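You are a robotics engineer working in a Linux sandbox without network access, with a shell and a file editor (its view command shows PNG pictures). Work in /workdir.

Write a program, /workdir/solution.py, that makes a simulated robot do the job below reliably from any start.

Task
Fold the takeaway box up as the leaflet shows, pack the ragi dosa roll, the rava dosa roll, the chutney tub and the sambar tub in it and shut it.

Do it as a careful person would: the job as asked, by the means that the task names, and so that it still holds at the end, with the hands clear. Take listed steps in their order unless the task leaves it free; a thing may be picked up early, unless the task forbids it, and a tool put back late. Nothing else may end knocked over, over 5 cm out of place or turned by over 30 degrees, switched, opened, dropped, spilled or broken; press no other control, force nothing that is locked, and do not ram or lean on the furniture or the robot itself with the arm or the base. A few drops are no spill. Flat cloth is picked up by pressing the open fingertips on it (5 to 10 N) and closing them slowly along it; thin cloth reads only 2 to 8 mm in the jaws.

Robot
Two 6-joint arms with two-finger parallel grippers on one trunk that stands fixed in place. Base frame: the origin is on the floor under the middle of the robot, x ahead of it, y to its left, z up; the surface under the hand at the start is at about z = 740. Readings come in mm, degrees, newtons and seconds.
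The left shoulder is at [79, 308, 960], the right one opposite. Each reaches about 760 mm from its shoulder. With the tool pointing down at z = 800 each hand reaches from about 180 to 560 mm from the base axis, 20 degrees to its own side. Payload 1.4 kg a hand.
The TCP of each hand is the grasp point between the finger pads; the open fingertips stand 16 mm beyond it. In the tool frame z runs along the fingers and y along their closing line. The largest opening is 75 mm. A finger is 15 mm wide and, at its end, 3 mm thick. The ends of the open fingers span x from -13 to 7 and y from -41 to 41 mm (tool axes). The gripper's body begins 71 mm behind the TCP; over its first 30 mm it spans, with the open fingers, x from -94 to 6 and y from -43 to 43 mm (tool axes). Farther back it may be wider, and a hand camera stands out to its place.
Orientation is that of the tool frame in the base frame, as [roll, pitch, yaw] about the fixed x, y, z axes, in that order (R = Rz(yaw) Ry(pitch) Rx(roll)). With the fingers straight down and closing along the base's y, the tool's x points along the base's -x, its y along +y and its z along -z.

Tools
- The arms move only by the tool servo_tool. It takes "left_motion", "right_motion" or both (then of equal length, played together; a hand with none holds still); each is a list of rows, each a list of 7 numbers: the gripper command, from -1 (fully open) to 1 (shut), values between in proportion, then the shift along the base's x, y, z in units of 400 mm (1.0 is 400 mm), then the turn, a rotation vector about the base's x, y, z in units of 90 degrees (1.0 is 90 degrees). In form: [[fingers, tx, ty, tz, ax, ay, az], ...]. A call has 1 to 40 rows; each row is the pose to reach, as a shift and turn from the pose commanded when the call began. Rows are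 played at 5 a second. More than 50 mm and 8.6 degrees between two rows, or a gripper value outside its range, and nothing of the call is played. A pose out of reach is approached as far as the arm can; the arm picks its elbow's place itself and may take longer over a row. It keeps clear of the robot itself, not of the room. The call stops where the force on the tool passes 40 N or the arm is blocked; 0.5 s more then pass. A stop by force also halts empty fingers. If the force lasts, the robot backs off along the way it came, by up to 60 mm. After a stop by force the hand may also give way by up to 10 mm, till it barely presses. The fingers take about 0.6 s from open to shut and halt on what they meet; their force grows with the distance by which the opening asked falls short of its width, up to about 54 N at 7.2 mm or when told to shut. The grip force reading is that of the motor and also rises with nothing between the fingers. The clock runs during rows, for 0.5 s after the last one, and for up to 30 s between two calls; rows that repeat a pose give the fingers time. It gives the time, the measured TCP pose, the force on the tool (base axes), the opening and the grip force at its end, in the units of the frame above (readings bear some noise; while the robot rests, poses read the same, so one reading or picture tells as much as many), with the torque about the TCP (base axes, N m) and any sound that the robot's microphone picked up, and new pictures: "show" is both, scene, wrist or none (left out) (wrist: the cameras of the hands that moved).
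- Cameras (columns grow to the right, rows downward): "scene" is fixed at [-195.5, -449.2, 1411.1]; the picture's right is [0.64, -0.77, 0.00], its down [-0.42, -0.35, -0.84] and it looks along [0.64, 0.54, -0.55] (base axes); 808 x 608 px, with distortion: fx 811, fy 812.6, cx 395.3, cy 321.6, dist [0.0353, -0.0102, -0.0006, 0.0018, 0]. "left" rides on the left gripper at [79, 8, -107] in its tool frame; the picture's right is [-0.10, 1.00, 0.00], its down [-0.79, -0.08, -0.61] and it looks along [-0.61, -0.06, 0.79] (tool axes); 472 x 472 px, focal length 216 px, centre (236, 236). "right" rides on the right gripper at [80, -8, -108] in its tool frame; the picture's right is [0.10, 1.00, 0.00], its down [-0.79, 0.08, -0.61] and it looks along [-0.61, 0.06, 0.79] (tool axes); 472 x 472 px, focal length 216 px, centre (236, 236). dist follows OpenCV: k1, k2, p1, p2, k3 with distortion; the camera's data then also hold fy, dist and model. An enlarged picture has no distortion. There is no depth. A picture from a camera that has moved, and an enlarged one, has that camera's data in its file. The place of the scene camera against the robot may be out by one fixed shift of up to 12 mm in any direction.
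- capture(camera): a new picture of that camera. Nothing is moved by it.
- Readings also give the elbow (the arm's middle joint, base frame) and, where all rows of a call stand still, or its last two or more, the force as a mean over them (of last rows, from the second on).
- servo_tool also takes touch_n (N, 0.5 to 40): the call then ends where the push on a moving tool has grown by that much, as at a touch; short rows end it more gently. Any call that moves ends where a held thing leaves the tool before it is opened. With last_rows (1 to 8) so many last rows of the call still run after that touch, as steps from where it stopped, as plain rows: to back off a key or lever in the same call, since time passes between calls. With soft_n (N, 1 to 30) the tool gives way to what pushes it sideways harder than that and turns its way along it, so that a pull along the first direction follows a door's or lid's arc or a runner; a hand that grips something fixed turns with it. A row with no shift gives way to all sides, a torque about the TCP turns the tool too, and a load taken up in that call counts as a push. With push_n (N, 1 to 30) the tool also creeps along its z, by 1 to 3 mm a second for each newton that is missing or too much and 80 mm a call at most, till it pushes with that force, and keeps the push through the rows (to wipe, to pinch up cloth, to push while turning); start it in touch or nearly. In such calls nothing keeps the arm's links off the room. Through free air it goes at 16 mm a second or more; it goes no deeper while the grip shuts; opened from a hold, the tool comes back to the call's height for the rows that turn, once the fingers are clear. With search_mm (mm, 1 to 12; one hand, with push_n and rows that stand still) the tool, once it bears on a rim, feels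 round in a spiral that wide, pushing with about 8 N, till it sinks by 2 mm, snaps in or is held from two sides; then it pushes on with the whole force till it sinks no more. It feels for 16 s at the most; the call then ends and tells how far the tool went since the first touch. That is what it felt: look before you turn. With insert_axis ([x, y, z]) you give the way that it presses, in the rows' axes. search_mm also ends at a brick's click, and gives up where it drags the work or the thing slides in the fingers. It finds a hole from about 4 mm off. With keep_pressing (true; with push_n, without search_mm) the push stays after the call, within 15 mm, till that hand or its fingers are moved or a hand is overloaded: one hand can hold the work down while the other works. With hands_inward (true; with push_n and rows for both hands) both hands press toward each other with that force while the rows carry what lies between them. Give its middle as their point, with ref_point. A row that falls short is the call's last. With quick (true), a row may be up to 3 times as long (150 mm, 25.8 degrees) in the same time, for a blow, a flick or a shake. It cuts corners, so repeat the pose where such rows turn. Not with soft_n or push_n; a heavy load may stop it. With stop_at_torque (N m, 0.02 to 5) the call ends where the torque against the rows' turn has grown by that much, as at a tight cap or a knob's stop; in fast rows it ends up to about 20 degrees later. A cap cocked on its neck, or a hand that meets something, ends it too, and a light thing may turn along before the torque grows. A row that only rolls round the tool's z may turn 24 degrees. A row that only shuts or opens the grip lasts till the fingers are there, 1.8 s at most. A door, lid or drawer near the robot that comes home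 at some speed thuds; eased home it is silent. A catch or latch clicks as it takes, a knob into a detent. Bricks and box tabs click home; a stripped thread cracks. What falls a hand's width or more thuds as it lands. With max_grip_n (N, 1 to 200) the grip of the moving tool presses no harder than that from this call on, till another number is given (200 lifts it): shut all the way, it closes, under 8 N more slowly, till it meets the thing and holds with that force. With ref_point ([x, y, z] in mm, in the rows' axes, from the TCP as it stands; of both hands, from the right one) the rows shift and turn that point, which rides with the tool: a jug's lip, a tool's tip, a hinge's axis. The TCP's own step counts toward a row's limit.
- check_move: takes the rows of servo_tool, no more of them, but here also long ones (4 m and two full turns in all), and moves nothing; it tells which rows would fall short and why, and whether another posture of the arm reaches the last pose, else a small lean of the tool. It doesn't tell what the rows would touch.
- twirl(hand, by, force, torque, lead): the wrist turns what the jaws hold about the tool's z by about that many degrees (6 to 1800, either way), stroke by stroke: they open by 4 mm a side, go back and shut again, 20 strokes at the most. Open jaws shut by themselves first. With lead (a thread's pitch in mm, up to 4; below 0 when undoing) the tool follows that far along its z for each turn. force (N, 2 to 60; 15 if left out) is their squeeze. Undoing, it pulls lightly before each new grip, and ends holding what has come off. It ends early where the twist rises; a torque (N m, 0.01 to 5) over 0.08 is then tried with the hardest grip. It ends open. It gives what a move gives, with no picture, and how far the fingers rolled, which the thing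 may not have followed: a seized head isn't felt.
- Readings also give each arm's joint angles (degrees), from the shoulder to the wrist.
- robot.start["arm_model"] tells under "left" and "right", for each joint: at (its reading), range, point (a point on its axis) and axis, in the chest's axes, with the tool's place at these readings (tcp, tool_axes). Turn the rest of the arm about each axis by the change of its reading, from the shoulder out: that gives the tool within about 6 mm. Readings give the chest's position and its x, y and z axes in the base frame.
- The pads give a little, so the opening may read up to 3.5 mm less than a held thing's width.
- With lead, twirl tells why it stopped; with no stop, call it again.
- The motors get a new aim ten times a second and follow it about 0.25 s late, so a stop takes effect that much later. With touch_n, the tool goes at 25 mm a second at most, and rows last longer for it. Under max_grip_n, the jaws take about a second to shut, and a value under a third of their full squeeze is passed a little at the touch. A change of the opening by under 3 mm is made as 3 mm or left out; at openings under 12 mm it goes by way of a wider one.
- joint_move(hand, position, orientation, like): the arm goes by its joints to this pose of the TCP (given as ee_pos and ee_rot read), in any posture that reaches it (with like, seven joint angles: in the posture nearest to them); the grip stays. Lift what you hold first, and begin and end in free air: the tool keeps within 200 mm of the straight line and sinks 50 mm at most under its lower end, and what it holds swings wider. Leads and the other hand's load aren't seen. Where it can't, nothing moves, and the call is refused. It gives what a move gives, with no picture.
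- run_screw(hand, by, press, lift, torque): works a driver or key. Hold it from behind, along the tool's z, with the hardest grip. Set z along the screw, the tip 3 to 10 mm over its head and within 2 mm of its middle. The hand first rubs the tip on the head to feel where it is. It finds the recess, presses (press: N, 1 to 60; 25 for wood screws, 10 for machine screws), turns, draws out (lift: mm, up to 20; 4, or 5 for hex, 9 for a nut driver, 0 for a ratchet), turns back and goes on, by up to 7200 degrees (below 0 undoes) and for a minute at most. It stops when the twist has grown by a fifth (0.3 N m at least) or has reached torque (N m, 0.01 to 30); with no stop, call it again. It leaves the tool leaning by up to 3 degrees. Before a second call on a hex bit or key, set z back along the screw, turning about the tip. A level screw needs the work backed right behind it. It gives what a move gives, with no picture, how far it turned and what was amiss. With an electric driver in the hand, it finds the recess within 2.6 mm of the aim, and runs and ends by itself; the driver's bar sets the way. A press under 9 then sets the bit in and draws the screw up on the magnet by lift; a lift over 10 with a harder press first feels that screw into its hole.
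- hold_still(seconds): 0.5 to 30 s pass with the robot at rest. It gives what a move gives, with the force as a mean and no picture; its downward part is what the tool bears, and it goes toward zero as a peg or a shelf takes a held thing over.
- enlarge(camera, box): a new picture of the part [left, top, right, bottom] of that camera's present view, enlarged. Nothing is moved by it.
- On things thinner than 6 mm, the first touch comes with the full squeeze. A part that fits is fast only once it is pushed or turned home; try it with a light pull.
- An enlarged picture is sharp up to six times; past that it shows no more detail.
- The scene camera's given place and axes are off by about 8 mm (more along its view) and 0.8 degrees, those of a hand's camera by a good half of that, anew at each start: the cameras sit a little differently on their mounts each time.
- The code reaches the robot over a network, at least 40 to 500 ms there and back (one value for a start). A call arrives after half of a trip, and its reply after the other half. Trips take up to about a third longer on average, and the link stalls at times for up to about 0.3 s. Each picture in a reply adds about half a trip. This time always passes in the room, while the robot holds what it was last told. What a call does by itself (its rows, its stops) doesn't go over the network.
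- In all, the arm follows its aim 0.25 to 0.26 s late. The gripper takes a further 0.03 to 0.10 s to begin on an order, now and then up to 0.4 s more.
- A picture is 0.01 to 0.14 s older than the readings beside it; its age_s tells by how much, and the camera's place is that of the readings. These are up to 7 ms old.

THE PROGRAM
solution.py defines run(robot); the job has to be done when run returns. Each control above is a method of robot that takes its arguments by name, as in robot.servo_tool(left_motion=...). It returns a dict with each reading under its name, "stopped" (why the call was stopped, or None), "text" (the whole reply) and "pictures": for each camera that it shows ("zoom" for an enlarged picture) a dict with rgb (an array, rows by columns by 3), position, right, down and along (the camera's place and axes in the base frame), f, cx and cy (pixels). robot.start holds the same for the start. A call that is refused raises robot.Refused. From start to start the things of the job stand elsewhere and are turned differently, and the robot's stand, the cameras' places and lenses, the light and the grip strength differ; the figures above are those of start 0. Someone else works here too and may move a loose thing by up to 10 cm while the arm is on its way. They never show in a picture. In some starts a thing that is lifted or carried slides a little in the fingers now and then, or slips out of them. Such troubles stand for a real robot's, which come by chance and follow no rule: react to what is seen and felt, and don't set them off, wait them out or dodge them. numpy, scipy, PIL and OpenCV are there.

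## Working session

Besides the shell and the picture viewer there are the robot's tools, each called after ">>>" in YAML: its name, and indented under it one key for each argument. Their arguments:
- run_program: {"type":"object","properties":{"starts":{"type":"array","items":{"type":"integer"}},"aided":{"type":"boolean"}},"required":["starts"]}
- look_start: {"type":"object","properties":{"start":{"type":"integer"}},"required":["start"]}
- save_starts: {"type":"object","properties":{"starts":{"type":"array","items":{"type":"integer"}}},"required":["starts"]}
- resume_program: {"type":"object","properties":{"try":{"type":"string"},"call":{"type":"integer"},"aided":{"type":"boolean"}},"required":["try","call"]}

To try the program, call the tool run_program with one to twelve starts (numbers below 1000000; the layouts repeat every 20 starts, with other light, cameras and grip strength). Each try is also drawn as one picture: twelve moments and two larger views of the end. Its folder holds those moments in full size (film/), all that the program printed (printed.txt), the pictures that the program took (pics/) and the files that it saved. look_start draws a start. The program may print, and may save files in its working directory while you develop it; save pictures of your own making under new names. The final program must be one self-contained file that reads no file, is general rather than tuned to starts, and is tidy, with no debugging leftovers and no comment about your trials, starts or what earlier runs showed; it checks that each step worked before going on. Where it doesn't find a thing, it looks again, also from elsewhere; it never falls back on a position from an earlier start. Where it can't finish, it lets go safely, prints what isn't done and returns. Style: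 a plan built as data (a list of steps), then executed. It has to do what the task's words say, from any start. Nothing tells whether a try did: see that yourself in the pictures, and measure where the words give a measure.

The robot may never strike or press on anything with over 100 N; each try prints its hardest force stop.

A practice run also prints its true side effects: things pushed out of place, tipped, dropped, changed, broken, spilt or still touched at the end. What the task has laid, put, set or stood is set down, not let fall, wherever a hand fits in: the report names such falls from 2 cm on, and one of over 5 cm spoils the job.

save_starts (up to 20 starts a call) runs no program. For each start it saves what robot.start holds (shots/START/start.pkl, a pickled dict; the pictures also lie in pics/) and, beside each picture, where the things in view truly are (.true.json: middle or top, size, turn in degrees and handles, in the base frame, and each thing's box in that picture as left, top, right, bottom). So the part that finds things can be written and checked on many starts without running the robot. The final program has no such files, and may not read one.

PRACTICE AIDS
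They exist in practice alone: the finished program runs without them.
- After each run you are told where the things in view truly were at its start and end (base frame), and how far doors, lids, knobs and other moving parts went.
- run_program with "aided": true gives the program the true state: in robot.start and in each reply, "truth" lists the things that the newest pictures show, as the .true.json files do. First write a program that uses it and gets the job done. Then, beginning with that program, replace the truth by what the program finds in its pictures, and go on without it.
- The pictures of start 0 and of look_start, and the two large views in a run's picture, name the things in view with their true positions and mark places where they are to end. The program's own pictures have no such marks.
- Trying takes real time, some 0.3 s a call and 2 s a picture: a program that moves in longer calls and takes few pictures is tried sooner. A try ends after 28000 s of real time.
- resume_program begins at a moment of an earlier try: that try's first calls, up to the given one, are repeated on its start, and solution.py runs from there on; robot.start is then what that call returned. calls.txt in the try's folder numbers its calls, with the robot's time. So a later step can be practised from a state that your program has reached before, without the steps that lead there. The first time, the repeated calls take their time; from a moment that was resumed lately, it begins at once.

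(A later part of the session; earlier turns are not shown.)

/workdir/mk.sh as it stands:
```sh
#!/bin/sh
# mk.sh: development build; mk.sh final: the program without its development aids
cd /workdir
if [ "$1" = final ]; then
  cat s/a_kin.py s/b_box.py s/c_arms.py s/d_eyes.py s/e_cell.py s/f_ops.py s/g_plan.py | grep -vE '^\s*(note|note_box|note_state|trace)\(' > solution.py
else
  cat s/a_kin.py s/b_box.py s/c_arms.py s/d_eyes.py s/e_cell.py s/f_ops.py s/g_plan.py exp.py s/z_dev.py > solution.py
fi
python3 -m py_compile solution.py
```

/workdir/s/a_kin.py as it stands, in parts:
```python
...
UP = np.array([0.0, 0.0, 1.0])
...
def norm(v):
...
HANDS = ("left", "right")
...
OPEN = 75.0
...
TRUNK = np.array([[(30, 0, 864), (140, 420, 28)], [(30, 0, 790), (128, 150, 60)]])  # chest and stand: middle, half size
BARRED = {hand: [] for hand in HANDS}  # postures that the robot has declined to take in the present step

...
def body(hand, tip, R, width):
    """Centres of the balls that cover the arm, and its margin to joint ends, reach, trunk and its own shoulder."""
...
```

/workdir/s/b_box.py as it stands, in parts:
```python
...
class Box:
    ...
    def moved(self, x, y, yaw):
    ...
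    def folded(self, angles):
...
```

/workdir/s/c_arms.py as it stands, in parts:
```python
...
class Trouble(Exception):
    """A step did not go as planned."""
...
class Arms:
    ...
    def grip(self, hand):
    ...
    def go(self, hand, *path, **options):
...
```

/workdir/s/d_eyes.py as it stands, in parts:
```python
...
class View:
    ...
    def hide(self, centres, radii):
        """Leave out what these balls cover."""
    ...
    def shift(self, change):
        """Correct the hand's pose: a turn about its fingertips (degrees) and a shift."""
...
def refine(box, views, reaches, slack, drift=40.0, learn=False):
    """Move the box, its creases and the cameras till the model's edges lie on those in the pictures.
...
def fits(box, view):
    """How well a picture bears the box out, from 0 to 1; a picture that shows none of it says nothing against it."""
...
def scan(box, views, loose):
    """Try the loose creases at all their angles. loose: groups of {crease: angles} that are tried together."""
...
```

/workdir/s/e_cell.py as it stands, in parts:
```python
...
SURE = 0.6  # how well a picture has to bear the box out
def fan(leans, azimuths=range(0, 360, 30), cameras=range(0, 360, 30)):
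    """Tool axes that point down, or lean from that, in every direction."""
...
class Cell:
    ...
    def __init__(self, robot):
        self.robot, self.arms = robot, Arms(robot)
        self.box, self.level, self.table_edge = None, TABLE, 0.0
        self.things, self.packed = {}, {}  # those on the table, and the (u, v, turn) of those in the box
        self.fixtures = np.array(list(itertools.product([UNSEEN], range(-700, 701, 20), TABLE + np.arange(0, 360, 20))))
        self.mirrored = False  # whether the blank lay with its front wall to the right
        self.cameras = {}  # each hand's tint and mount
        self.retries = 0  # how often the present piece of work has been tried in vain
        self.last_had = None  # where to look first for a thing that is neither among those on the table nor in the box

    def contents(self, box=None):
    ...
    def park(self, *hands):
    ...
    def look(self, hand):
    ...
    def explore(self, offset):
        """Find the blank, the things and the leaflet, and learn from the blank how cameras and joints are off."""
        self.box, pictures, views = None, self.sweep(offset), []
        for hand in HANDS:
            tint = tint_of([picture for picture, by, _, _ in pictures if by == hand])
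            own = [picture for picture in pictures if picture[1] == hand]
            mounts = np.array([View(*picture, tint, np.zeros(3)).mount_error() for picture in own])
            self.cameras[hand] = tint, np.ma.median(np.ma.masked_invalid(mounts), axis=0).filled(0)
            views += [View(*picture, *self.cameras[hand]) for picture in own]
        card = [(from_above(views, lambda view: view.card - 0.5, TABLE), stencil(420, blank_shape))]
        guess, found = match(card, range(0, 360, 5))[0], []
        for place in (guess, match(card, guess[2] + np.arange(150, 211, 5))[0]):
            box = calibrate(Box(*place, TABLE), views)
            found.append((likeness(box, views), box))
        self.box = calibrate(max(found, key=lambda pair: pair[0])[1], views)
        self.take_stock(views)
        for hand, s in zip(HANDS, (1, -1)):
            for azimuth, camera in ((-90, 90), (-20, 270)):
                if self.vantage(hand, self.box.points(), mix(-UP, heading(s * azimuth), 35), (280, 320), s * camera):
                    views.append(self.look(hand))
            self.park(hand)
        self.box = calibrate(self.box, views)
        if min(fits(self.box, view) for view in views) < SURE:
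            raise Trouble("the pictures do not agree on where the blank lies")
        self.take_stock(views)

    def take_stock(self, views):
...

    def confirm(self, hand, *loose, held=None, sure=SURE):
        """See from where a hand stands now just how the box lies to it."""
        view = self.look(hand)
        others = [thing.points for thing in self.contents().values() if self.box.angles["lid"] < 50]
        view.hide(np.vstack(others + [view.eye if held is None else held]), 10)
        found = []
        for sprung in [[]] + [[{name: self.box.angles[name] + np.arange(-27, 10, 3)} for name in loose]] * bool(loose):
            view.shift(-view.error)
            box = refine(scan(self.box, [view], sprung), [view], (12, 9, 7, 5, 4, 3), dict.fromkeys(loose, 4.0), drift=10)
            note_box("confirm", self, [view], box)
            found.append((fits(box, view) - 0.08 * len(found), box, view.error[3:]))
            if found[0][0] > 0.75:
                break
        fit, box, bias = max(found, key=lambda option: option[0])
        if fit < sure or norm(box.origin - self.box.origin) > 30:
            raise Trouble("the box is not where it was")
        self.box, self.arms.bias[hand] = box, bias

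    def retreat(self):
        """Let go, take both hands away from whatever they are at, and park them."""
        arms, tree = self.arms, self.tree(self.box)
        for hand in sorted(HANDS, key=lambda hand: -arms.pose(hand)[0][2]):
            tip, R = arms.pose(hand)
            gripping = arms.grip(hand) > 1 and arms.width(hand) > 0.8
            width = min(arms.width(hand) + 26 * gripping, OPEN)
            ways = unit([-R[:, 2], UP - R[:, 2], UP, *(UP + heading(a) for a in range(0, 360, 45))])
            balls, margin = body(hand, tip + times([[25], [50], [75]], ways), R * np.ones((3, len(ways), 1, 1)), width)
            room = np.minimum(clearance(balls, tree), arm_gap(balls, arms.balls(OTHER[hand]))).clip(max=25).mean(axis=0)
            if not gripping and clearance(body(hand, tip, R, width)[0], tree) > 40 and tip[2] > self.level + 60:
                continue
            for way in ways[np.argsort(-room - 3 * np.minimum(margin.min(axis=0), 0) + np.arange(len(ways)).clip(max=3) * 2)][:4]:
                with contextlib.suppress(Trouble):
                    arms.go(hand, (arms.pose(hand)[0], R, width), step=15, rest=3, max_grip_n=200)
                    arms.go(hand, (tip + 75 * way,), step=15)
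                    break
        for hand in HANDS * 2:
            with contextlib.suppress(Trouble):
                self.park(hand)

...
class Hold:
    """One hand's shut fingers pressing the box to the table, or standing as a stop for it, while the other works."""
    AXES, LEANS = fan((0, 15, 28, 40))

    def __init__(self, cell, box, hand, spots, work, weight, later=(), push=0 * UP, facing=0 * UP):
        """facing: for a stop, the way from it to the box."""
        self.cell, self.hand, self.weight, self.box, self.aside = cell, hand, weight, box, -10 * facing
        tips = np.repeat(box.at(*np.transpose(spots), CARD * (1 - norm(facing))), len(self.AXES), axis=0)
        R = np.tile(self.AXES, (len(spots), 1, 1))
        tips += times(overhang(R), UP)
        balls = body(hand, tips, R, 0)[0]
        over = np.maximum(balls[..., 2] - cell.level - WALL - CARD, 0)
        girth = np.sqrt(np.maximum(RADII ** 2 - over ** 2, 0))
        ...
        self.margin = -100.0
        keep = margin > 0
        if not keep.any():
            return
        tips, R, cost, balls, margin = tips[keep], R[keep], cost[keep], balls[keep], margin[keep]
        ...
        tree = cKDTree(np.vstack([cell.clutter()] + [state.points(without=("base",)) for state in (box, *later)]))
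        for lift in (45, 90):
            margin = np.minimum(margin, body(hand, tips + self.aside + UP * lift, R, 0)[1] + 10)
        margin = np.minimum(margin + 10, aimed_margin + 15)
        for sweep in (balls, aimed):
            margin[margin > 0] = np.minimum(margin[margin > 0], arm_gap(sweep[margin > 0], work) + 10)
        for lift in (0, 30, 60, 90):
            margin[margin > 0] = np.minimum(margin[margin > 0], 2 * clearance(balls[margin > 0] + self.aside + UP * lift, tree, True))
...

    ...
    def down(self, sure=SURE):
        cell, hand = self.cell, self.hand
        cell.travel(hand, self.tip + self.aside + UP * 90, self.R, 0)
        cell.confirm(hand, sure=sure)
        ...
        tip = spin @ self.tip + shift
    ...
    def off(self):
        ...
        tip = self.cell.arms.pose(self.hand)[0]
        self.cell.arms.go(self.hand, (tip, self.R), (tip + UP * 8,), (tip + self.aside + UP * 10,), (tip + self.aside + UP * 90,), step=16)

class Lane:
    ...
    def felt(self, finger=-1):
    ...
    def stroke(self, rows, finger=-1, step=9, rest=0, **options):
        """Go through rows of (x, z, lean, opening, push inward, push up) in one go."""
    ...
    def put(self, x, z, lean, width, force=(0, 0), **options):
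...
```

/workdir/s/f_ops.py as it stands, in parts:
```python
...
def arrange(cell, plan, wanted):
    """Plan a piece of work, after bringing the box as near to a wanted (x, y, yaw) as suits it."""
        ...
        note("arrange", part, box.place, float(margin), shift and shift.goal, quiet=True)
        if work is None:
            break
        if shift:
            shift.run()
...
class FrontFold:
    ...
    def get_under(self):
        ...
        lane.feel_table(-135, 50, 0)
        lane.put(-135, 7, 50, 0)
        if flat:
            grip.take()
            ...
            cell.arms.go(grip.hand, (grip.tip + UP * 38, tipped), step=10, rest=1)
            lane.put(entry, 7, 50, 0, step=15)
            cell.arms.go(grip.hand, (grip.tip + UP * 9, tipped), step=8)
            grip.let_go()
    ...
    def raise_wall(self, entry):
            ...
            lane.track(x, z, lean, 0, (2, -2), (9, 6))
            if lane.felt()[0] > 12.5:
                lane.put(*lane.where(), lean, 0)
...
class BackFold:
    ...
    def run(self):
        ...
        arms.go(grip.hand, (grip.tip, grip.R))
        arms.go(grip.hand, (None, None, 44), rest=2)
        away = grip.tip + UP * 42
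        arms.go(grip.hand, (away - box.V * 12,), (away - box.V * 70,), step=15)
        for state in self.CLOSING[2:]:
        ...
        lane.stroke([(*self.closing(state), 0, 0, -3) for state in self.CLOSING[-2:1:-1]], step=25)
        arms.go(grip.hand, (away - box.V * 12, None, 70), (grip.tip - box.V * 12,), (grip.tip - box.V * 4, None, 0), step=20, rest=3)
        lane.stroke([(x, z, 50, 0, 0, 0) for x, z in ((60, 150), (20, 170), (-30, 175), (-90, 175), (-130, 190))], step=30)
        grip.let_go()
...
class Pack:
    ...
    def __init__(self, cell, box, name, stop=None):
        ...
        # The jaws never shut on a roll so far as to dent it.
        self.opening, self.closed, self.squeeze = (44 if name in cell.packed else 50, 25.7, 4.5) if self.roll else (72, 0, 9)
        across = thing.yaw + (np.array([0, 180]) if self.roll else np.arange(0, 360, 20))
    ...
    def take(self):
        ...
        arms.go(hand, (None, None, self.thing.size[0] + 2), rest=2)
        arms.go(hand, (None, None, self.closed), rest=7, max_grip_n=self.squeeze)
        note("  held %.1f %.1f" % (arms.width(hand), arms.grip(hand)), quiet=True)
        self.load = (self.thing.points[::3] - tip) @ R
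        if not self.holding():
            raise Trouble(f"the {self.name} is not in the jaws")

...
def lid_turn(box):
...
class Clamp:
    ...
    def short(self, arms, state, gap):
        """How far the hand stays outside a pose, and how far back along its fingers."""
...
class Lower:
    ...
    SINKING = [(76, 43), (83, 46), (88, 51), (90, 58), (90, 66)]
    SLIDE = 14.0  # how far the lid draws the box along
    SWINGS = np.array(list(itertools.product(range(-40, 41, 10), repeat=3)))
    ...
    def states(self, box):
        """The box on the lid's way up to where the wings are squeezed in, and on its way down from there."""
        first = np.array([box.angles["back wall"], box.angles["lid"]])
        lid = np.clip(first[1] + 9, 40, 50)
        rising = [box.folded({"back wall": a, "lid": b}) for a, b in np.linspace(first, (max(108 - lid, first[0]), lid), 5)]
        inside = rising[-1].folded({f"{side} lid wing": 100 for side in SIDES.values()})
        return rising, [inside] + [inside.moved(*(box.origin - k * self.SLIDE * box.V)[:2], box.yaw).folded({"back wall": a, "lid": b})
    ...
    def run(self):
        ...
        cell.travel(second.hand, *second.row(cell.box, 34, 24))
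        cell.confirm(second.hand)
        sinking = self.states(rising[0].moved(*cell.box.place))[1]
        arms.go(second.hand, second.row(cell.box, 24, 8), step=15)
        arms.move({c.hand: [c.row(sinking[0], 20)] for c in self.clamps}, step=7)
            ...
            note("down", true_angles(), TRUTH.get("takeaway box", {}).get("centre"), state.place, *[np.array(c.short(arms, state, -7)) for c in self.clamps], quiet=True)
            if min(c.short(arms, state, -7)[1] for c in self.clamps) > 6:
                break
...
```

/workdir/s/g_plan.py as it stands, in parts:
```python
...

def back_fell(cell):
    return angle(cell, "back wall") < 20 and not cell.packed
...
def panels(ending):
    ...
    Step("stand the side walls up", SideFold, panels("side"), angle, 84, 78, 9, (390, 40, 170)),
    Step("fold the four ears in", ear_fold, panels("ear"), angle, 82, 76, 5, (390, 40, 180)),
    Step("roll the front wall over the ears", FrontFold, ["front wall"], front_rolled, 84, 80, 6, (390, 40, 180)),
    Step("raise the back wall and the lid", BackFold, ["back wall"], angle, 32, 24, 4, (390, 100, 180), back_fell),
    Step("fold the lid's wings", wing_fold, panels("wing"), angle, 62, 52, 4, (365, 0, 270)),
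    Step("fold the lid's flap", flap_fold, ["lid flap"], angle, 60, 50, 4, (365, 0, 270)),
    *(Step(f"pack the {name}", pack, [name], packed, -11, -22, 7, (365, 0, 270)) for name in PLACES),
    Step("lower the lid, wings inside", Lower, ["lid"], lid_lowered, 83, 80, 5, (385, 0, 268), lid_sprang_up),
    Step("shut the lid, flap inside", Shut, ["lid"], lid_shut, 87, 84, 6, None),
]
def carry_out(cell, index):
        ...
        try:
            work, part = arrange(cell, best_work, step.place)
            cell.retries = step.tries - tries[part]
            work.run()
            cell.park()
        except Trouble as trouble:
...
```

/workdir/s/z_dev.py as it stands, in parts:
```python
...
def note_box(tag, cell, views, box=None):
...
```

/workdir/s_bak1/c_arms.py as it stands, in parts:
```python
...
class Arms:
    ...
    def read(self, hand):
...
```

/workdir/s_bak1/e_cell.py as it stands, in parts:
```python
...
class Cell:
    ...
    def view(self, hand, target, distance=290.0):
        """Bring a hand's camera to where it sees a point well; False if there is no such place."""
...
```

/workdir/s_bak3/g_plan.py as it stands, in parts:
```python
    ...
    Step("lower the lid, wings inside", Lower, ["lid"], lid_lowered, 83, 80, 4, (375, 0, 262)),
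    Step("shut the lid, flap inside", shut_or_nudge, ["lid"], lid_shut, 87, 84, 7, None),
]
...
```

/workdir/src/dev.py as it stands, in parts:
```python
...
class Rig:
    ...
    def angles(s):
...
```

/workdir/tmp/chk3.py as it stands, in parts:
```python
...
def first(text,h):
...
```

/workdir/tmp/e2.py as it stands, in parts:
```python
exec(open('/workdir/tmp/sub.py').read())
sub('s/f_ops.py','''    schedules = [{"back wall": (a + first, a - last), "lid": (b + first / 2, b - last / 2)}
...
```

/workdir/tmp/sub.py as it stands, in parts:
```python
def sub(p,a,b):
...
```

```bash
cd /workdir; cat tmp/sub.py; cat tmp/dry.sh; cat > tmp/e1.py <<'E'
exec(open('/workdir/tmp/sub.py').read())
c='s/e_cell.py'; f='s/f_ops.py'; g='s/g_plan.py'
# hold: the hover pose has to be within reach
sub(c,'''        for lift in (45, 90):
            margin = np.minimum(margin, body(hand, tips + self.aside + UP * lift, R, 0)[1] + 10)
        margin = np.minimum(margin + 10, aimed_margin + 15)
''','''        margin = np.minimum(margin + 10, aimed_margin + 15)
        for lift in (45, self.HOVER):
            margin = np.minimum(margin, 3 * body(hand, tips + self.aside + UP * lift, R, 0)[1] + 3)
''')
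sub(c,'''    AXES, LEANS = fan((0, 15, 28, 40))
''','''    AXES, LEANS = fan((0, 15, 28, 40))
    HOVER = 85
''')
sub(c,"for lift in (0, 30, 60, 90):","for lift in (0, 30, 60, self.HOVER):")
sub(c,"self.tip + self.aside + UP * 90, self.R, 0)","self.tip + self.aside + UP * self.HOVER, self.R, 0)")
sub(c,"(tip + self.aside + UP * 90,), step=16)","(tip + self.aside + UP * self.HOVER,), step=16)")
# confirm: look twice, and keep away from a posture from which the box is not recognised
a=open(c).read()
i=a.index('    def confirm(self'); j=a.index('    def retreat(self')
open(c,'w').write(a[:i]+'''    def confirm(self, hand, *loose, held=None, sure=SURE):
        """See from where a hand stands now just how the box lies to it."""
        for _ in range(2):
            fit, box, bias = self.recognise(self.look(hand), loose, held)
            if fit >= sure - 0.04 * min(self.retries, 4) and norm(box.origin - self.box.origin) < 30:
                self.box, self.arms.bias[hand] = box, bias
                return
            self.arms.go(hand, (None,), rest=4, carrying=held is not None)
        self.blind.append((hand, self.arms.command[hand]))
        raise Trouble("the box is not where it was")

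    def recognise(self, view, loose, held):
        """How well the box fits one picture, the box so fitted, and the error of the camera's place."""
        others = [thing.points for thing in self.contents().values() if self.box.angles["lid"] < 50]
        view.hide(np.vstack(others + [view.eye if held is None else held]), 10)
        found = []
        for sprung in [[]] + [[{name: self.box.angles[name] + np.arange(-27, 10, 3)} for name in loose]] * bool(loose):
            view.shift(-view.error)
            box = refine(scan(self.box, [view], sprung), [view], (12, 9, 7, 5, 4, 3), dict.fromkeys(loose, 4.0), drift=10)
            note_box("confirm", self, [view], box)
            found.append((fits(box, view) - 0.08 * len(found), box, view.error[3:]))
            if found[0][0] > 0.75:
                break
        return max(found, key=lambda option: option[0])

'''+a[j:])
sub(c,'''                self.park(hand)

    def free(''','''                self.park(hand)
        while self.blind:
            hand, posture = self.blind.pop()
            BARRED[hand].append(posture)

    def free(''')
sub(c,'''        self.last_had = None ''','''        self.blind = []  # hands and postures from which the box was not recognised
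        self.last_had = None ''')
sub('s/a_kin.py',"# postures that the robot has declined to take in the present step","# postures that have not served in the present step")
sub(f,'''        if work is None:
            break
        if shift:''','''        if work is None and any(BARRED.values()):
            BARRED.update({hand: [] for hand in HANDS})
            continue
        if work is None:
            break
        if shift:''')
# front
sub(f,'''        lane.put(-135, 7, 50, 0)
        if flat:''','''        level = (0, lane.drag)  # on a level path nothing holds the hand up
        lane.put(-135, 9, 50, 0, level)
        if flat:''')
sub(f,'''            lane.put(entry, 7, 50, 0, step=15)
            cell.arms.go(grip.hand, (grip.tip + UP * 9''','''            lane.stroke([(entry, z, 50, 0, *level) for z in (10, 7)], step=15)
            cell.arms.go(grip.hand, (grip.tip + UP * 9''')
sub(f,'''            lane.put(entry, 7, 50, 0, step=15)
        return entry''','''            lane.put(entry, 9, 50, 0, level, step=15)
        return entry''')
sub(f,"if lane.felt()[0] > 12.5:","if lane.felt()[0] > (12.5 if x < -55 else 19):  # farther in, the tip has to slip past a crease")
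# back
sub(f,'''        arms.go(grip.hand, (None, None, 44), rest=2)
        away = grip.tip + UP * 42
        arms.go(grip.hand, (away - box.V * 12,), (away - box.V * 70,), step=15)''','''        arms.go(grip.hand, (None, None, 28), rest=2)
        away = grip.tip + UP * 46
        arms.go(grip.hand, (away - box.V * 3,), (away - box.V * 70,), step=15)''')
sub(f,'''        arms.go(grip.hand, (away - box.V * 12, None, 70), (grip.tip - box.V * 12,), (grip.tip - box.V * 4, None, 0), step=20, rest=3)
''','''        arms.go(grip.hand, (away - box.V * 26, None, OPEN), (grip.tip - box.V * 26,), step=15)
        arms.go(grip.hand, (grip.tip - box.V * 6, None, 0), step=8, rest=3)
''')
sub(g,'''def back_fell(cell):''','''def back_raised(cell, name):
    return min(cell.box.angles["back wall"], cell.box.angles["lid"] + 12)


def back_fell(cell):''')
sub(g,'''["back wall"], angle, 32, 24, 4,''','''["back wall"], back_raised, 32, 18, 5,''')
sub(g,'panels("ear"), angle, 82, 76, 5,','panels("ear"), angle, 82, 76, 7,')
sub(g,'front_rolled, 84, 80, 6,','front_rolled, 84, 80, 8,')
sub(g,'panels("wing"), angle, 62, 52, 4,','panels("wing"), angle, 62, 52, 7,')
sub(g,'["lid flap"], angle, 60, 50, 4,','["lid flap"], angle, 60, 50, 7,')
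sub(g,'lid_lowered, 83, 80, 5,','lid_lowered, 83, 80, 7,')
sub(g,'lid_shut, 87, 84, 6,','lid_shut, 87, 84, 7,')
sub(g,'''        try:
            work, part = arrange(''','''        try:
            cell.retries = step.tries - tries[part]
            work, part = arrange(''')
# pack
sub(f,'''(44 if name in cell.packed else 50, 25.7, 4.5)''','''(44 if name in cell.packed else 50, 27.2, 4.5)''')
sub(f,'''        arms.go(hand, (None, None, self.closed), rest=7, max_grip_n=self.squeeze)
''','''        arms.go(hand, (None, None, self.closed), rest=7, max_grip_n=self.squeeze)
        if self.roll and arms.grip(hand) < 1.5:
            self.closed -= 3.1
            arms.go(hand, (None, None, self.closed), rest=5)
''')
# lower
sub(f,'''        lid = np.clip(first[1] + 9, 40, 50)
        rising = [box.folded({"back wall": a, "lid": b}) for a, b in np.linspace(first, (max(108 - lid, first[0]), lid), 5)]
''','''        last = first + max(self.UPRIGHT - lid_turn(box), 0) * np.array([0.72, 0.28])
        rising = [box.folded({"back wall": a, "lid": b}) for a, b in np.linspace(first, last, 5)]
''')
sub(f,'''    SLIDE = 14.0 ''','''    UPRIGHT = 102.0  # the lid's turn at which the wings are still clear of the sides
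    SLIDE = 14.0 ''')
sub(f,'''        cell.confirm(second.hand)
        sinking = self.states(rising[0].moved(*cell.box.place))[1]
''','''        cell.confirm(second.hand, "back wall", "lid")
        sinking = self.states(cell.box)[1]
''')
sub(f,'''            if min(c.short(arms, state, -7)[1] for c in self.clamps) > 6:''','''            if sum(c.short(arms, state, -7)[1] for c in self.clamps) > 11.5:''')
E
python3 tmp/e1.py && ./mk.sh && nproc && free -g | head -2
```

```text
def sub(p,a,b):
    p='/workdir/'+p; s=open(p).read(); assert s.count(a)==1,(p,a,s.count(a)); open(p,'w').write(s.replace(a,b))
def between(p,a,b,new):
    p='/workdir/'+p; s=open(p).read(); assert s.count(a)==1,(p,a,s.count(a)); i=s.index(a); j=s.index(b,i) if b else len(s); open(p,'w').write(s[:i]+new+s[j:])
#!/bin/bash
# dry.sh N... : dry runs on two cores
cd /workdir; export OMP_NUM_THREADS=1 OPENBLAS_NUM_THREADS=1
printf "%s\n" "$@" | xargs -P2 -I{} sh -c 'python3 tmp/fake.py {} > tmp/dry{}.txt 2>&1'
for i in "$@"; do grep -v "^peak" tmp/dry$i.txt | sed 's/ *LOW MARGIN \(.\)[a-z]* \(-[0-9]*\) \[[^]]*\]//g; s/Not done:.*//; s/The box is folded, packed and shut./OK/' | tr '\n' ' ' | cut -c1-650; echo; done
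2
               total        used        free      shared  buff/cache   available
Mem:               3           0           3           0           0           3
```

```bash
cd /workdir; cat tmp/fake.py | head -70; time tmp/dry.sh 0 12 4 15 18 7 17 8
```

```text
"""offline dry run: ideal arms, box follows the program's expectations"""
import sys,pickle,time,json,glob,os
sys.path.insert(0,'/workdir/tmp'); os.chdir('/workdir')
src=open('/workdir/solution.py').read(); G={}; exec(src,G); globals().update({k:v for k,v in G.items() if not k.startswith('__')})
from lay2 import truth
def known(i):
    """what the robot saw of this layout in its latest run"""
    for f in sorted(glob.glob('runs/*/states.pkl'))[::-1]:
        if int(f.split('start')[1].split('/')[0])%20==i:
            S=pickle.load(open(f,'rb'))
            if S and S[0][1].startswith('stand the') : return S[0][2]
class Fake:
    class Refused(Exception): pass
    def __init__(s,i):
        s.start=pickle.load(open(f'shots/{i}/start.pkl','rb')); s.r=dict(s.start); s.T=truth(i); s.calls=0; s.i=i
    def servo_tool(s,**k):
        r=dict(s.r); s.calls+=1
        for h in HANDS:
            m=k.get(h+'_motion')
            if not m: continue
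            m=np.array(m); assert len(m)<=40
            P=np.vstack([[0,0,0],m[:,1:4]*400]); Rr=Rotation.from_rotvec(np.vstack([[0,0,0],m[:,4:]*np.pi/2]))
            assert norm(np.diff(P,axis=0)).max()<=50 and np.degrees((Rr[1:]*Rr[:-1].inv()).magnitude()).max()<=8.6
            R0=Rotation.from_euler('xyz',r[h+'_ee_rot'],degrees=True); Rs=(Rr*R0).as_matrix(); tips=r[h+'_ee_pos']+P+Rs@TIP
            mg=body(h,tips,Rs,0)[1][1:].min()
            if mg<-3: print(' LOW MARGIN',h,round(mg),tips[-1],end='')
            r[h+'_ee_pos']=r[h+'_ee_pos']+P[-1]; r[h+'_ee_rot']=(Rr[-1]*R0).as_euler('xyz',degrees=True)
            if 'max_grip_n' in k: s.least={4.5:27,9:56}.get(k['max_grip_n'],2); s.h=h
            r[h+'_width']=max(s.least if getattr(s,'h',0)==h else 2,(1-m[-1,0])*37.5)
            r[h+'_finger_force']=5.0*(r[h+'_width']>(1-m[-1,0])*37.5+0.3)
        r['t']+=len(m if m is not None else k['left_motion'])/5+.8; r['text']=''; r['stopped']=None; r.pop('truth',None); s.r=r; return r
def explore(cell,offset):
    T=cell.robot.T; b=T['takeaway box']; k=known(cell.robot.i)
    if k:
        restore(cell,k)
        for z in ZEROS.values(): z[:]=0
    else:
        cell.box=Box(*b['centre'][:2],b['yaw'],740); cell.fixtures=np.array([[2000.,0,0]]); cell.table_edge=150; print('(no leaflet)',end='')
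        for n in PLACES: cell.things[n]=Thing(n,*T[n]['centre'][:2],T[n]['yaw'],740+4*('roll' in n))
        a,c=cell.things['ragi dosa roll'],cell.things['rava dosa roll']; cell.things['platter']=Thing('platter',*((a.foot+c.foot)/2)[:2],a.yaw,740)
    cell.park()
def spot_(cell,name,views,least=0):
    w=cell.work; cell.things[name]=w.thing; return True
_take=Pack.take
def take(w): w.cell.work=w; _take(w)
_prun=Pack.run
def prun(w):
    _prun(w)
    if w.stop is None: w.cell.packed[w.name]=(*PLACES[w.name],0)
    else: print('STAGED',w.stop,end=' '); w.cell.things[w.name]=Thing(w.name,*w.stop[:2],0,740)
Pack.take,Pack.run=take,prun
Cell.explore=explore; Cell.spot=spot_; Cell.look=lambda *a:type('V',(),{'eye':np.array([0,0,2000.])}); Cell.survey=Cell.confirm=lambda *a,**k:None
G['trace']=lambda *a:0; SideFold.lift=SideFold.pry=lambda *a:True
Lane.feel_table=lambda s,x,l,w:s.put(x,0,l,w)
def note_(*w,quiet=False,same_line=False):
    if w[0]=='arrange': print(AB(w[1] or 'N O N E'),'%.0f'%w[3],*(['->%.0f,%.0f,%.0f'%tuple(w[4])] if w[4] is not None else []),end=' | ',flush=True)
G['note']=note_
if __name__=='__main__':
  for i in map(int,sys.argv[1:]):
    t=time.time(); f=Fake(i); print(f'== {i}',end=' ')
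    G['_run'](f)
    print('   calls',f.calls,'cpu',round(time.time()-t))
  import resource; print('peak MB',resource.getrusage(resource.RUSAGE_SELF).ru_maxrss//1024)
== 0 rs 24 ->370,100,157 | rs 18 | ls 14 ->350,100,160 |rfe 30 | lfe 25 | lfe 30 |lbe 22 | lbe 24 | rbe 16 ->390,240,180 | rbe 17 ->390,100,150 | fw 25 ->350,-20,160 | fw 29 | fw 29 | fw 29 | fw 29 | fw 29 | fw 29 | fw 29 | bw 16 ->370,200,170 | llw 14 ->365,0,280 | rlw 15 ->365,40,260 | lf 18 | rdr 25 | rdr 28 | ct 38 | st 30 | l 20 ->365,0,268 | l 18 | OK    calls 806 cpu 50 

== 12 rs 15 ->410,40,178 | rs 20 | ls 15 ->350,60,170 |lbe 33 ->390,40,180 | lfe 31 | rfe 30 | rfe 30 | rbe 20 | rbe 24 | fw 32 | fw 32 | fw 32 | fw 32 | fw 32 | fw 32 | fw 32 | fw 32 | bw 26 ->390,100,180 | rlw 17 ->365,0,260 | llw 15 ->365,-40,280 | lf 18 | rdr 34 | rdr 23 | ct 14 | st 30 | l 20 ->365,0,268 | l 18 | OK    calls 770 cpu 56 

== 4 ls 15 ->370,60,177 | ls 27 |rs 15 ->390,60,170 | lfe 32 | rfe 23 | rfe 34 | lbe 18 | rbe 16 ->390,40,180 | rbe 24 | fw 16 ->390,40,170 | fw 20 | fw 20 | fw 20 | fw 20 | fw 20 | fw 20 | fw 20 | bw 26 ->390,100,180 | rlw 17 ->365,0,260 | llw 14 ->365,-40,280 | lf 18 | rdr 25 | rdr 28 | ct 47 | st 30 | l 20 ->365,0,268 | l 18 | OK    calls 777 cpu 55 

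== 15 rs 19 ->410,20,192 | rs 24 | ls 15 ->350,60,170 |lbe 33 ->390,40,180 | lfe 31 | rfe 30 | rfe 30 | rbe 20 | rbe 24 | fw 24 ->390,40,170 | fw 28 | fw 28 | fw 28 | fw 28 | fw 28 | fw 28 | fw 28 | bw 26 ->390,100,180 | rlw 17 ->365,0,260 | llw 15 ->365,-40,280 | lf 18 | rdr 25 | rdr 28 | ct 47 | st 25 | l 20 ->365,0,268 | l 18 | OK    calls 778 cpu 54 

== 18 rs 30 | ls 23 ->350,100,170 |lfe 31 | lbe 26 | rfe 18 | rfe 29 | rbe 28 ->390,100,180 | rbe 24 | fw 30 | fw 30 | fw 30 | fw 30 | fw 30 | fw 30 | fw 30 | fw 30 | bw 30 | rlw 14 ->365,0,260 | llw 15 ->365,-40,280 | lf 18 |rdr 25 | rdr 28 | ct 47 | st 30 | l 20 ->365,0,268 | l 18 | OK    calls 759 cpu 47 

== 7 ls 19 |rs 23 ->370,40,160 | rfe 26 | lbe 21 | lfe 31 ->350,60,170 | rbe 20 ->410,180,170 | rbe 17 ->390,80,160 | fw 30 ->350,60,170 | fw 34 | fw 34 | fw 34 | fw 34 | fw 34 | fw 34 | fw 34 | bw 16 ->370,160,170 | llw 14 ->365,0,280 | rlw 15 ->365,40,260 | lf 18 | rdr 25 | rdr 28 | ct 47 | st 25 | l 20 ->365,0,268 | l 18 | OK    calls 773 cpu 47 

== 17 ls 28 ->390,-60,20 | ls 32 | rs 15 ->350,-60,10 |rfe 32 | rbe 34 | lfe 19 | lfe 31 | lbe 16 ->390,-60,0 | lbe 25 | fw 30 | fw 30 | fw 30 | fw 30 | fw 30 | fw 30 | fw 30 | fw 30 | bw 20 | rlw 14 ->365,0,-100 | llw 15 ->365,-40,-80 | lf 18 | rdr 25 | rdr 28 | ct 47 | st 30 | l 20 ->365,0,-88 | l 18 | OK    calls 764 cpu 50 

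== 8 ls 28 ->390,-40,17 | ls 33 | rs 15 ->350,-60,10 |rbe 33 ->390,-40,0 | rfe 31 | lfe 30 | lfe 30 | lbe 20 | lbe 24 | fw 24 ->390,-40,-10 | fw 28 | fw 28 | fw 28 | fw 28 | fw 28 | fw 28 | fw 28 | bw 26 ->390,-100,0 | rlw 14 ->365,0,-100 | llw 14 ->365,-40,-80 | lf 18 |rdr 25 | rdr 28 | ct 47 | st 30 | l 20 ->365,0,-88 | l 18 | OK    calls 780 cpu 53 

real	3m31.290s
user	6m44.286s
sys	0m7.110s
```

```bash
cd /workdir
rm -rf s_bak10; cp -r s s_bak10; cat exp.py | wc -c
```

```text
0
```

>>> run_program:
  starts: [100,104,112,115,118,127,137,122,123,129,133,139]
  aided: true

```text
start 100: the program ran to its end; ended at 1547 s after 805 calls; force stops 0; side effects: none; picture: runs/086_start100/film.png
truly, at the start (base frame, mm): takeaway box middle [418.0, 252.0, 741.0], turned 159.0 degrees; ragi dosa roll middle [458.0, -244.0, 756.0], turned 6.0 degrees; takeaway box inside top [417.0, 251.0, 743.0], turned 159.0 degrees; rava dosa roll middle [518.0, -239.0, 756.0], turned 3.0 degrees; chutney tub middle [290.0, 537.0, 754.0], turned 5.0 degrees; sambar tub middle [439.0, 530.0, 754.0], turned 143.0 degrees; takeaway box right front ear middle [353.0, 410.0, 741.0], turned to -0.0 degrees (shut 90.0, open 0.0); takeaway box right side middle [308.0, 296.0, 741.0], turned to 0.0 degrees (shut 90.0, open 0.0); takeaway box front wall middle [463.0, 367.0, 741.0], turned to -0.0 degrees (shut 90.0, open 0.0); takeaway box wall top middle [474.0, 395.0, 741.0], turned to -0.0 degrees (shut 90.0, open 0.0); takeaway box inner wall middle [485.0, 422.0, 741.0], turned to -0.0 degrees (shut 90.0, open 0.0); takeaway box right back ear middle [263.0, 182.0, 741.0], turned to 0.0 degrees (shut 90.0, open 0.0); takeaway box back wall middle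 [373.0, 138.0, 741.0], turned to -0.0 degrees (shut 90.0, open 0.0); takeaway box left front ear middle [573.0, 323.0, 741.0], turned to -0.0 degrees (shut 90.0, open 0.0); takeaway box left side middle [528.0, 209.0, 741.0], turned to 0.0 degrees (shut 90.0, open 0.0); steel dosa platter middle [488.0, -241.0, 744.0], turned 4.0 degrees
truly, at the end (base frame, mm): takeaway box middle [364.0, 4.0, 741.0], turned -89.0 degrees; steel dosa platter middle [488.0, -241.0, 744.0], turned 4.0 degrees; takeaway box left side middle [362.0, 96.0, 768.0], turned to 90.0 degrees (shut 90.0, open 0.0); takeaway box left lid wing middle [366.0, 92.0, 772.0], turned to 88.1 degrees (shut 90.0, open 0.0); takeaway box right side middle [366.0, -87.0, 768.0], turned to 89.4 degrees (shut 90.0, open 0.0); takeaway box right lid wing middle [369.0, -83.0, 772.0], turned to 88.0 degrees (shut 90.0, open 0.0); takeaway box wall top middle [271.0, 2.0, 795.0], turned to 88.9 degrees (shut 90.0, open 0.0); takeaway box lid middle [371.0, 5.0, 793.0], turned to 92.8 degrees (shut 90.0, open 0.0); takeaway box lid flap middle [279.0, 3.0, 769.0], turned to 87.1 degrees (shut 90.0, open 0.0); takeaway box inner wall middle [274.0, 2.0, 769.0], turned to 90.3 degrees (shut 90.0, open 0.0); takeaway box front wall middle [267.0, 2.0, 768.0], turned to 89.5 degrees (shut 90.0, open 0.0); leaflet middle [689.0, 220.0, 873.0], turned -101.0 degrees
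truly, parts that move: takeaway box right front ear turns from 90 (shut) to 0 (open) degrees: -0 at the start, -78.8 to 161.2 on the way, 89.6 at the end; takeaway box right side turns from 90 (shut) to 0 (open) degrees: 0 at the start, 0 to 161.9 on the way, 89.4 at the end; takeaway box front wall turns from 90 (shut) to 0 (open) degrees: -0 at the start, -0 to 90.5 on the way, 89.5 at the end; takeaway box wall top turns from 90 (shut) to 0 (open) degrees: -0 at the start, -0 to 97.7 on the way, 88.9 at the end; takeaway box inner wall turns from 90 (shut) to 0 (open) degrees: -0 at the start, -0 to 111 on the way, 90.3 at the end; takeaway box right back ear turns from 90 (shut) to 0 (open) degrees: 0 at the start, -78.9 to 161.9 on the way, 90.3 at the end; takeaway box back wall turns from 90 (shut) to 0 (open) degrees: -0 at the start, -0.5 to 90.5 on the way, 88.3 at the end; takeaway box left front ear turns from 90 (shut) to 0 (open) degrees: -0 at the start, -78.9 to 157.7 on the way, 89.6 at the end
146s rs 89 (88) | 237s ls 90 (90) | 294s rfe 87 (89) | 347s lbe 77 (77) | 398s lfe 7 (5) | 453s lfe 83 (85) | 504s lbe 83 (83) | 573s rbe 50 (50) | 642s rbe 90 (89) | 709s lfe 89 (92) | 831s fw 87 (90) | 906s bw 45 (45) | 985s rlw 52 (50) | 1056s rlw 78 (78) | 1130s llw 54 (53) | 1214s llw 72 (71) | 1266s lf 61 (61) | 1319s rdr -6 | 1364s rdr -3 | 1407s ct -4 | 1449s st -3 | 1492s l 96 (66) | 1546s l 90 (93) | The box is folded, packed and shut.

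start 104: the program ran to its end; ended at 1830 s after 811 calls; force stops 0; side effects: none; picture: runs/086_start104/film.png
truly, at the start (base frame, mm): takeaway box middle [378.0, 45.0, 741.0], turned 177.0 degrees; ragi dosa roll middle [561.0, -424.0, 756.0], turned -138.0 degrees; takeaway box inside top [378.0, 43.0, 743.0], turned 177.0 degrees; rava dosa roll middle [516.0, -462.0, 756.0], turned -141.0 degrees; chutney tub middle [393.0, 341.0, 754.0], turned -67.0 degrees; sambar tub middle [485.0, 417.0, 754.0], turned 84.0 degrees; takeaway box lid middle [367.0, -196.0, 741.0], turned to 0.0 degrees (shut 90.0, open 0.0); takeaway box right lid wing middle [259.0, -195.0, 741.0], turned to 0.0 degrees (shut 90.0, open 0.0); takeaway box back wall middle [372.0, -78.0, 741.0], turned to -0.0 degrees (shut 90.0, open 0.0); takeaway box left lid wing middle [475.0, -204.0, 741.0], turned to 0.0 degrees (shut 90.0, open 0.0); takeaway box lid flap middle [362.0, -309.0, 741.0], turned to 0.0 degrees (shut 90.0, open 0.0); takeaway box right back ear middle [254.0, -72.0, 741.0], turned to 0.0 degrees (shut 90.0, open 0.0); takeaway box left back ear middle [490.0, -83.0, 741.0], turned to 0.0 degrees (shut 90.0, open 0.0); takeaway box right side middle [260.0, 50.0, 741.0], turned to 0.0 degrees (shut 90.0, open 0.0); takeaway box right front ear middle [265.0, 172.0, 741.0], turned to -0.0 degrees (shut 90.0, open 0.0); takeaway box front wall middle [383.0, 168.0, 741.0], turned to -0.0 degrees (shut 90.0, open 0.0)
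truly, at the end (base frame, mm): takeaway box middle [352.0, 0.0, 741.0], turned -88.0 degrees; steel dosa platter middle [539.0, -443.0, 744.0], turned -140.0 degrees; takeaway box right side middle [354.0, -91.0, 768.0], turned to 89.8 degrees (shut 90.0, open 0.0); takeaway box right lid wing middle [356.0, -87.0, 772.0], turned to 88.0 degrees (shut 90.0, open 0.0); takeaway box left side middle [349.0, 92.0, 768.0], turned to 89.8 degrees (shut 90.0, open 0.0); takeaway box left lid wing middle [350.0, 88.0, 772.0], turned to 88.1 degrees (shut 90.0, open 0.0); takeaway box left front ear middle [256.0, 59.0, 768.0], turned to 89.6 degrees (shut 90.0, open 0.0); takeaway box wall top middle [258.0, -3.0, 795.0], turned to 88.2 degrees (shut 90.0, open 0.0); takeaway box lid middle [356.0, 0.0, 793.0], turned to 90.6 degrees (shut 90.0, open 0.0); takeaway box lid flap middle [265.0, -3.0, 769.0], turned to 89.7 degrees (shut 90.0, open 0.0); takeaway box inner wall middle [262.0, -3.0, 769.0], turned to 91.0 degrees (shut 90.0, open 0.0); takeaway box front wall middle [255.0, -3.0, 768.0], turned to 89.5 degrees (shut 90.0, open 0.0)
truly, parts that move: takeaway box lid turns from 90 (shut) to 0 (open) degrees: 0 at the start, -1.5 to 90.6 on the way, 90.6 at the end; takeaway box right lid wing turns from 90 (shut) to 0 (open) degrees: 0 at the start, 0 to 138.8 on the way, 88 at the end; takeaway box back wall turns from 90 (shut) to 0 (open) degrees: -0 at the start, -0.3 to 90.5 on the way, 90.4 at the end; takeaway box left lid wing turns from 90 (shut) to 0 (open) degrees: 0 at the start, -2.5 to 129 on the way, 88.1 at the end; takeaway box lid flap turns from 90 (shut) to 0 (open) degrees: 0 at the start, -27.4 to 123.4 on the way, 89.7 at the end; takeaway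 box right back ear turns from 90 (shut) to 0 (open) degrees: 0 at the start, -78.9 to 161.6 on the way, 90 at the end; takeaway box left back ear turns from 90 (shut) to 0 (open) degrees: 0 at the start, -78 to 155.7 on the way, 90 at the end; takeaway box right side turns from 90 (shut) to 0 (open) degrees: 0 at the start, 0 to 161.5 on the way, 89.8 at the end
188s ls 92 (91) | right side: the finger slipped off the wall's edge
297s rs 7 (2) | 389s rs 93 (91) | 453s lfe 84 (89) | 515s lbe 88 (86) | 569s rfe 3 (7) | 629s rfe 91 (92) | 701s rbe 32 (33) | 757s rbe 88 (90) | 905s fw 88 (90) | 992s bw 44 (45) | 1079s llw 50 (46) | 1144s rlw 60 (57) | 1234s rlw 65 (78) | 1324s llw 73 (72) | 1386s lf 58 (60) | lid flap: the left hand fell short
1476s lf 63 (60) | 1572s rdr -3 | 1620s rdr -4 | 1668s ct -1 | 1716s st -1 | 1767s l 94 (66) | 1830s l 90 (91) | The box is folded, packed and shut.

start 112: the program ran to its end; ended at 1689 s after 774 calls; force stops 1, the hardest at 40 N; side effects: none; picture: runs/086_start112/film.png
truly, at the start (base frame, mm): takeaway box middle [393.0, 252.0, 741.0], turned 178.0 degrees; ragi dosa roll middle [677.0, -238.0, 756.0], turned -45.0 degrees; takeaway box inside top [393.0, 250.0, 743.0], turned 178.0 degrees; rava dosa roll middle [718.0, -282.0, 756.0], turned -48.0 degrees; chutney tub middle [636.0, 567.0, 754.0], turned 77.0 degrees; sambar tub middle [353.0, 560.0, 754.0], turned -38.0 degrees; takeaway box right lid wing middle [277.0, 10.0, 741.0], turned to 0.0 degrees (shut 90.0, open 0.0); takeaway box lid middle [385.0, 10.0, 741.0], turned to 0.0 degrees (shut 90.0, open 0.0); takeaway box lid flap middle [381.0, -103.0, 741.0], turned to 0.0 degrees (shut 90.0, open 0.0); takeaway box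 right back ear middle [271.0, 133.0, 741.0], turned to 0.0 degrees (shut 90.0, open 0.0); takeaway box back wall middle [389.0, 128.0, 741.0], turned to -0.0 degrees (shut 90.0, open 0.0); takeaway box right front ear middle [279.0, 378.0, 741.0], turned to -0.0 degrees (shut 90.0, open 0.0); takeaway box inner wall middle [399.0, 434.0, 741.0], turned to -0.0 degrees (shut 90.0, open 0.0); takeaway box left lid wing middle [493.0, 3.0, 741.0], turned to 0.0 degrees (shut 90.0, open 0.0); takeaway box wall top middle [398.0, 405.0, 741.0], turned to -0.0 degrees (shut 90.0, open 0.0); takeaway box front wall middle [397.0, 375.0, 741.0], turned to -0.0 degrees (shut 90.0, open 0.0)
truly, at the end (base frame, mm): takeaway box middle [377.0, 1.0, 741.0], turned -89.0 degrees; takeaway box right side middle [379.0, -91.0, 768.0], turned to 89.8 degrees (shut 90.0, open 0.0); takeaway box right lid wing middle [382.0, -87.0, 771.0], turned to 88.0 degrees (shut 90.0, open 0.0); takeaway box left side middle [375.0, 92.0, 768.0], turned to 90.0 degrees (shut 90.0, open 0.0); takeaway box left lid wing middle [379.0, 89.0, 771.0], turned to 88.1 degrees (shut 90.0, open 0.0); takeaway box left front ear middle [283.0, 61.0, 768.0], turned to 89.6 degrees (shut 90.0, open 0.0); takeaway box wall top middle [284.0, -1.0, 794.0], turned to 92.1 degrees (shut 90.0, open 0.0); takeaway box lid flap middle [292.0, -1.0, 768.0], turned to 86.7 degrees (shut 90.0, open 0.0); takeaway box inner wall middle [287.0, -1.0, 768.0], turned to 87.1 degrees (shut 90.0, open 0.0); takeaway box front wall middle [280.0, -1.0, 768.0], turned to 89.5 degrees (shut 90.0, open 0.0); takeaway box lid middle [384.0, 1.0, 792.0], turned to 93.2 degrees (shut 90.0, open 0.0); steel dosa platter middle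 [697.0, -260.0, 744.0], turned -47.0 degrees
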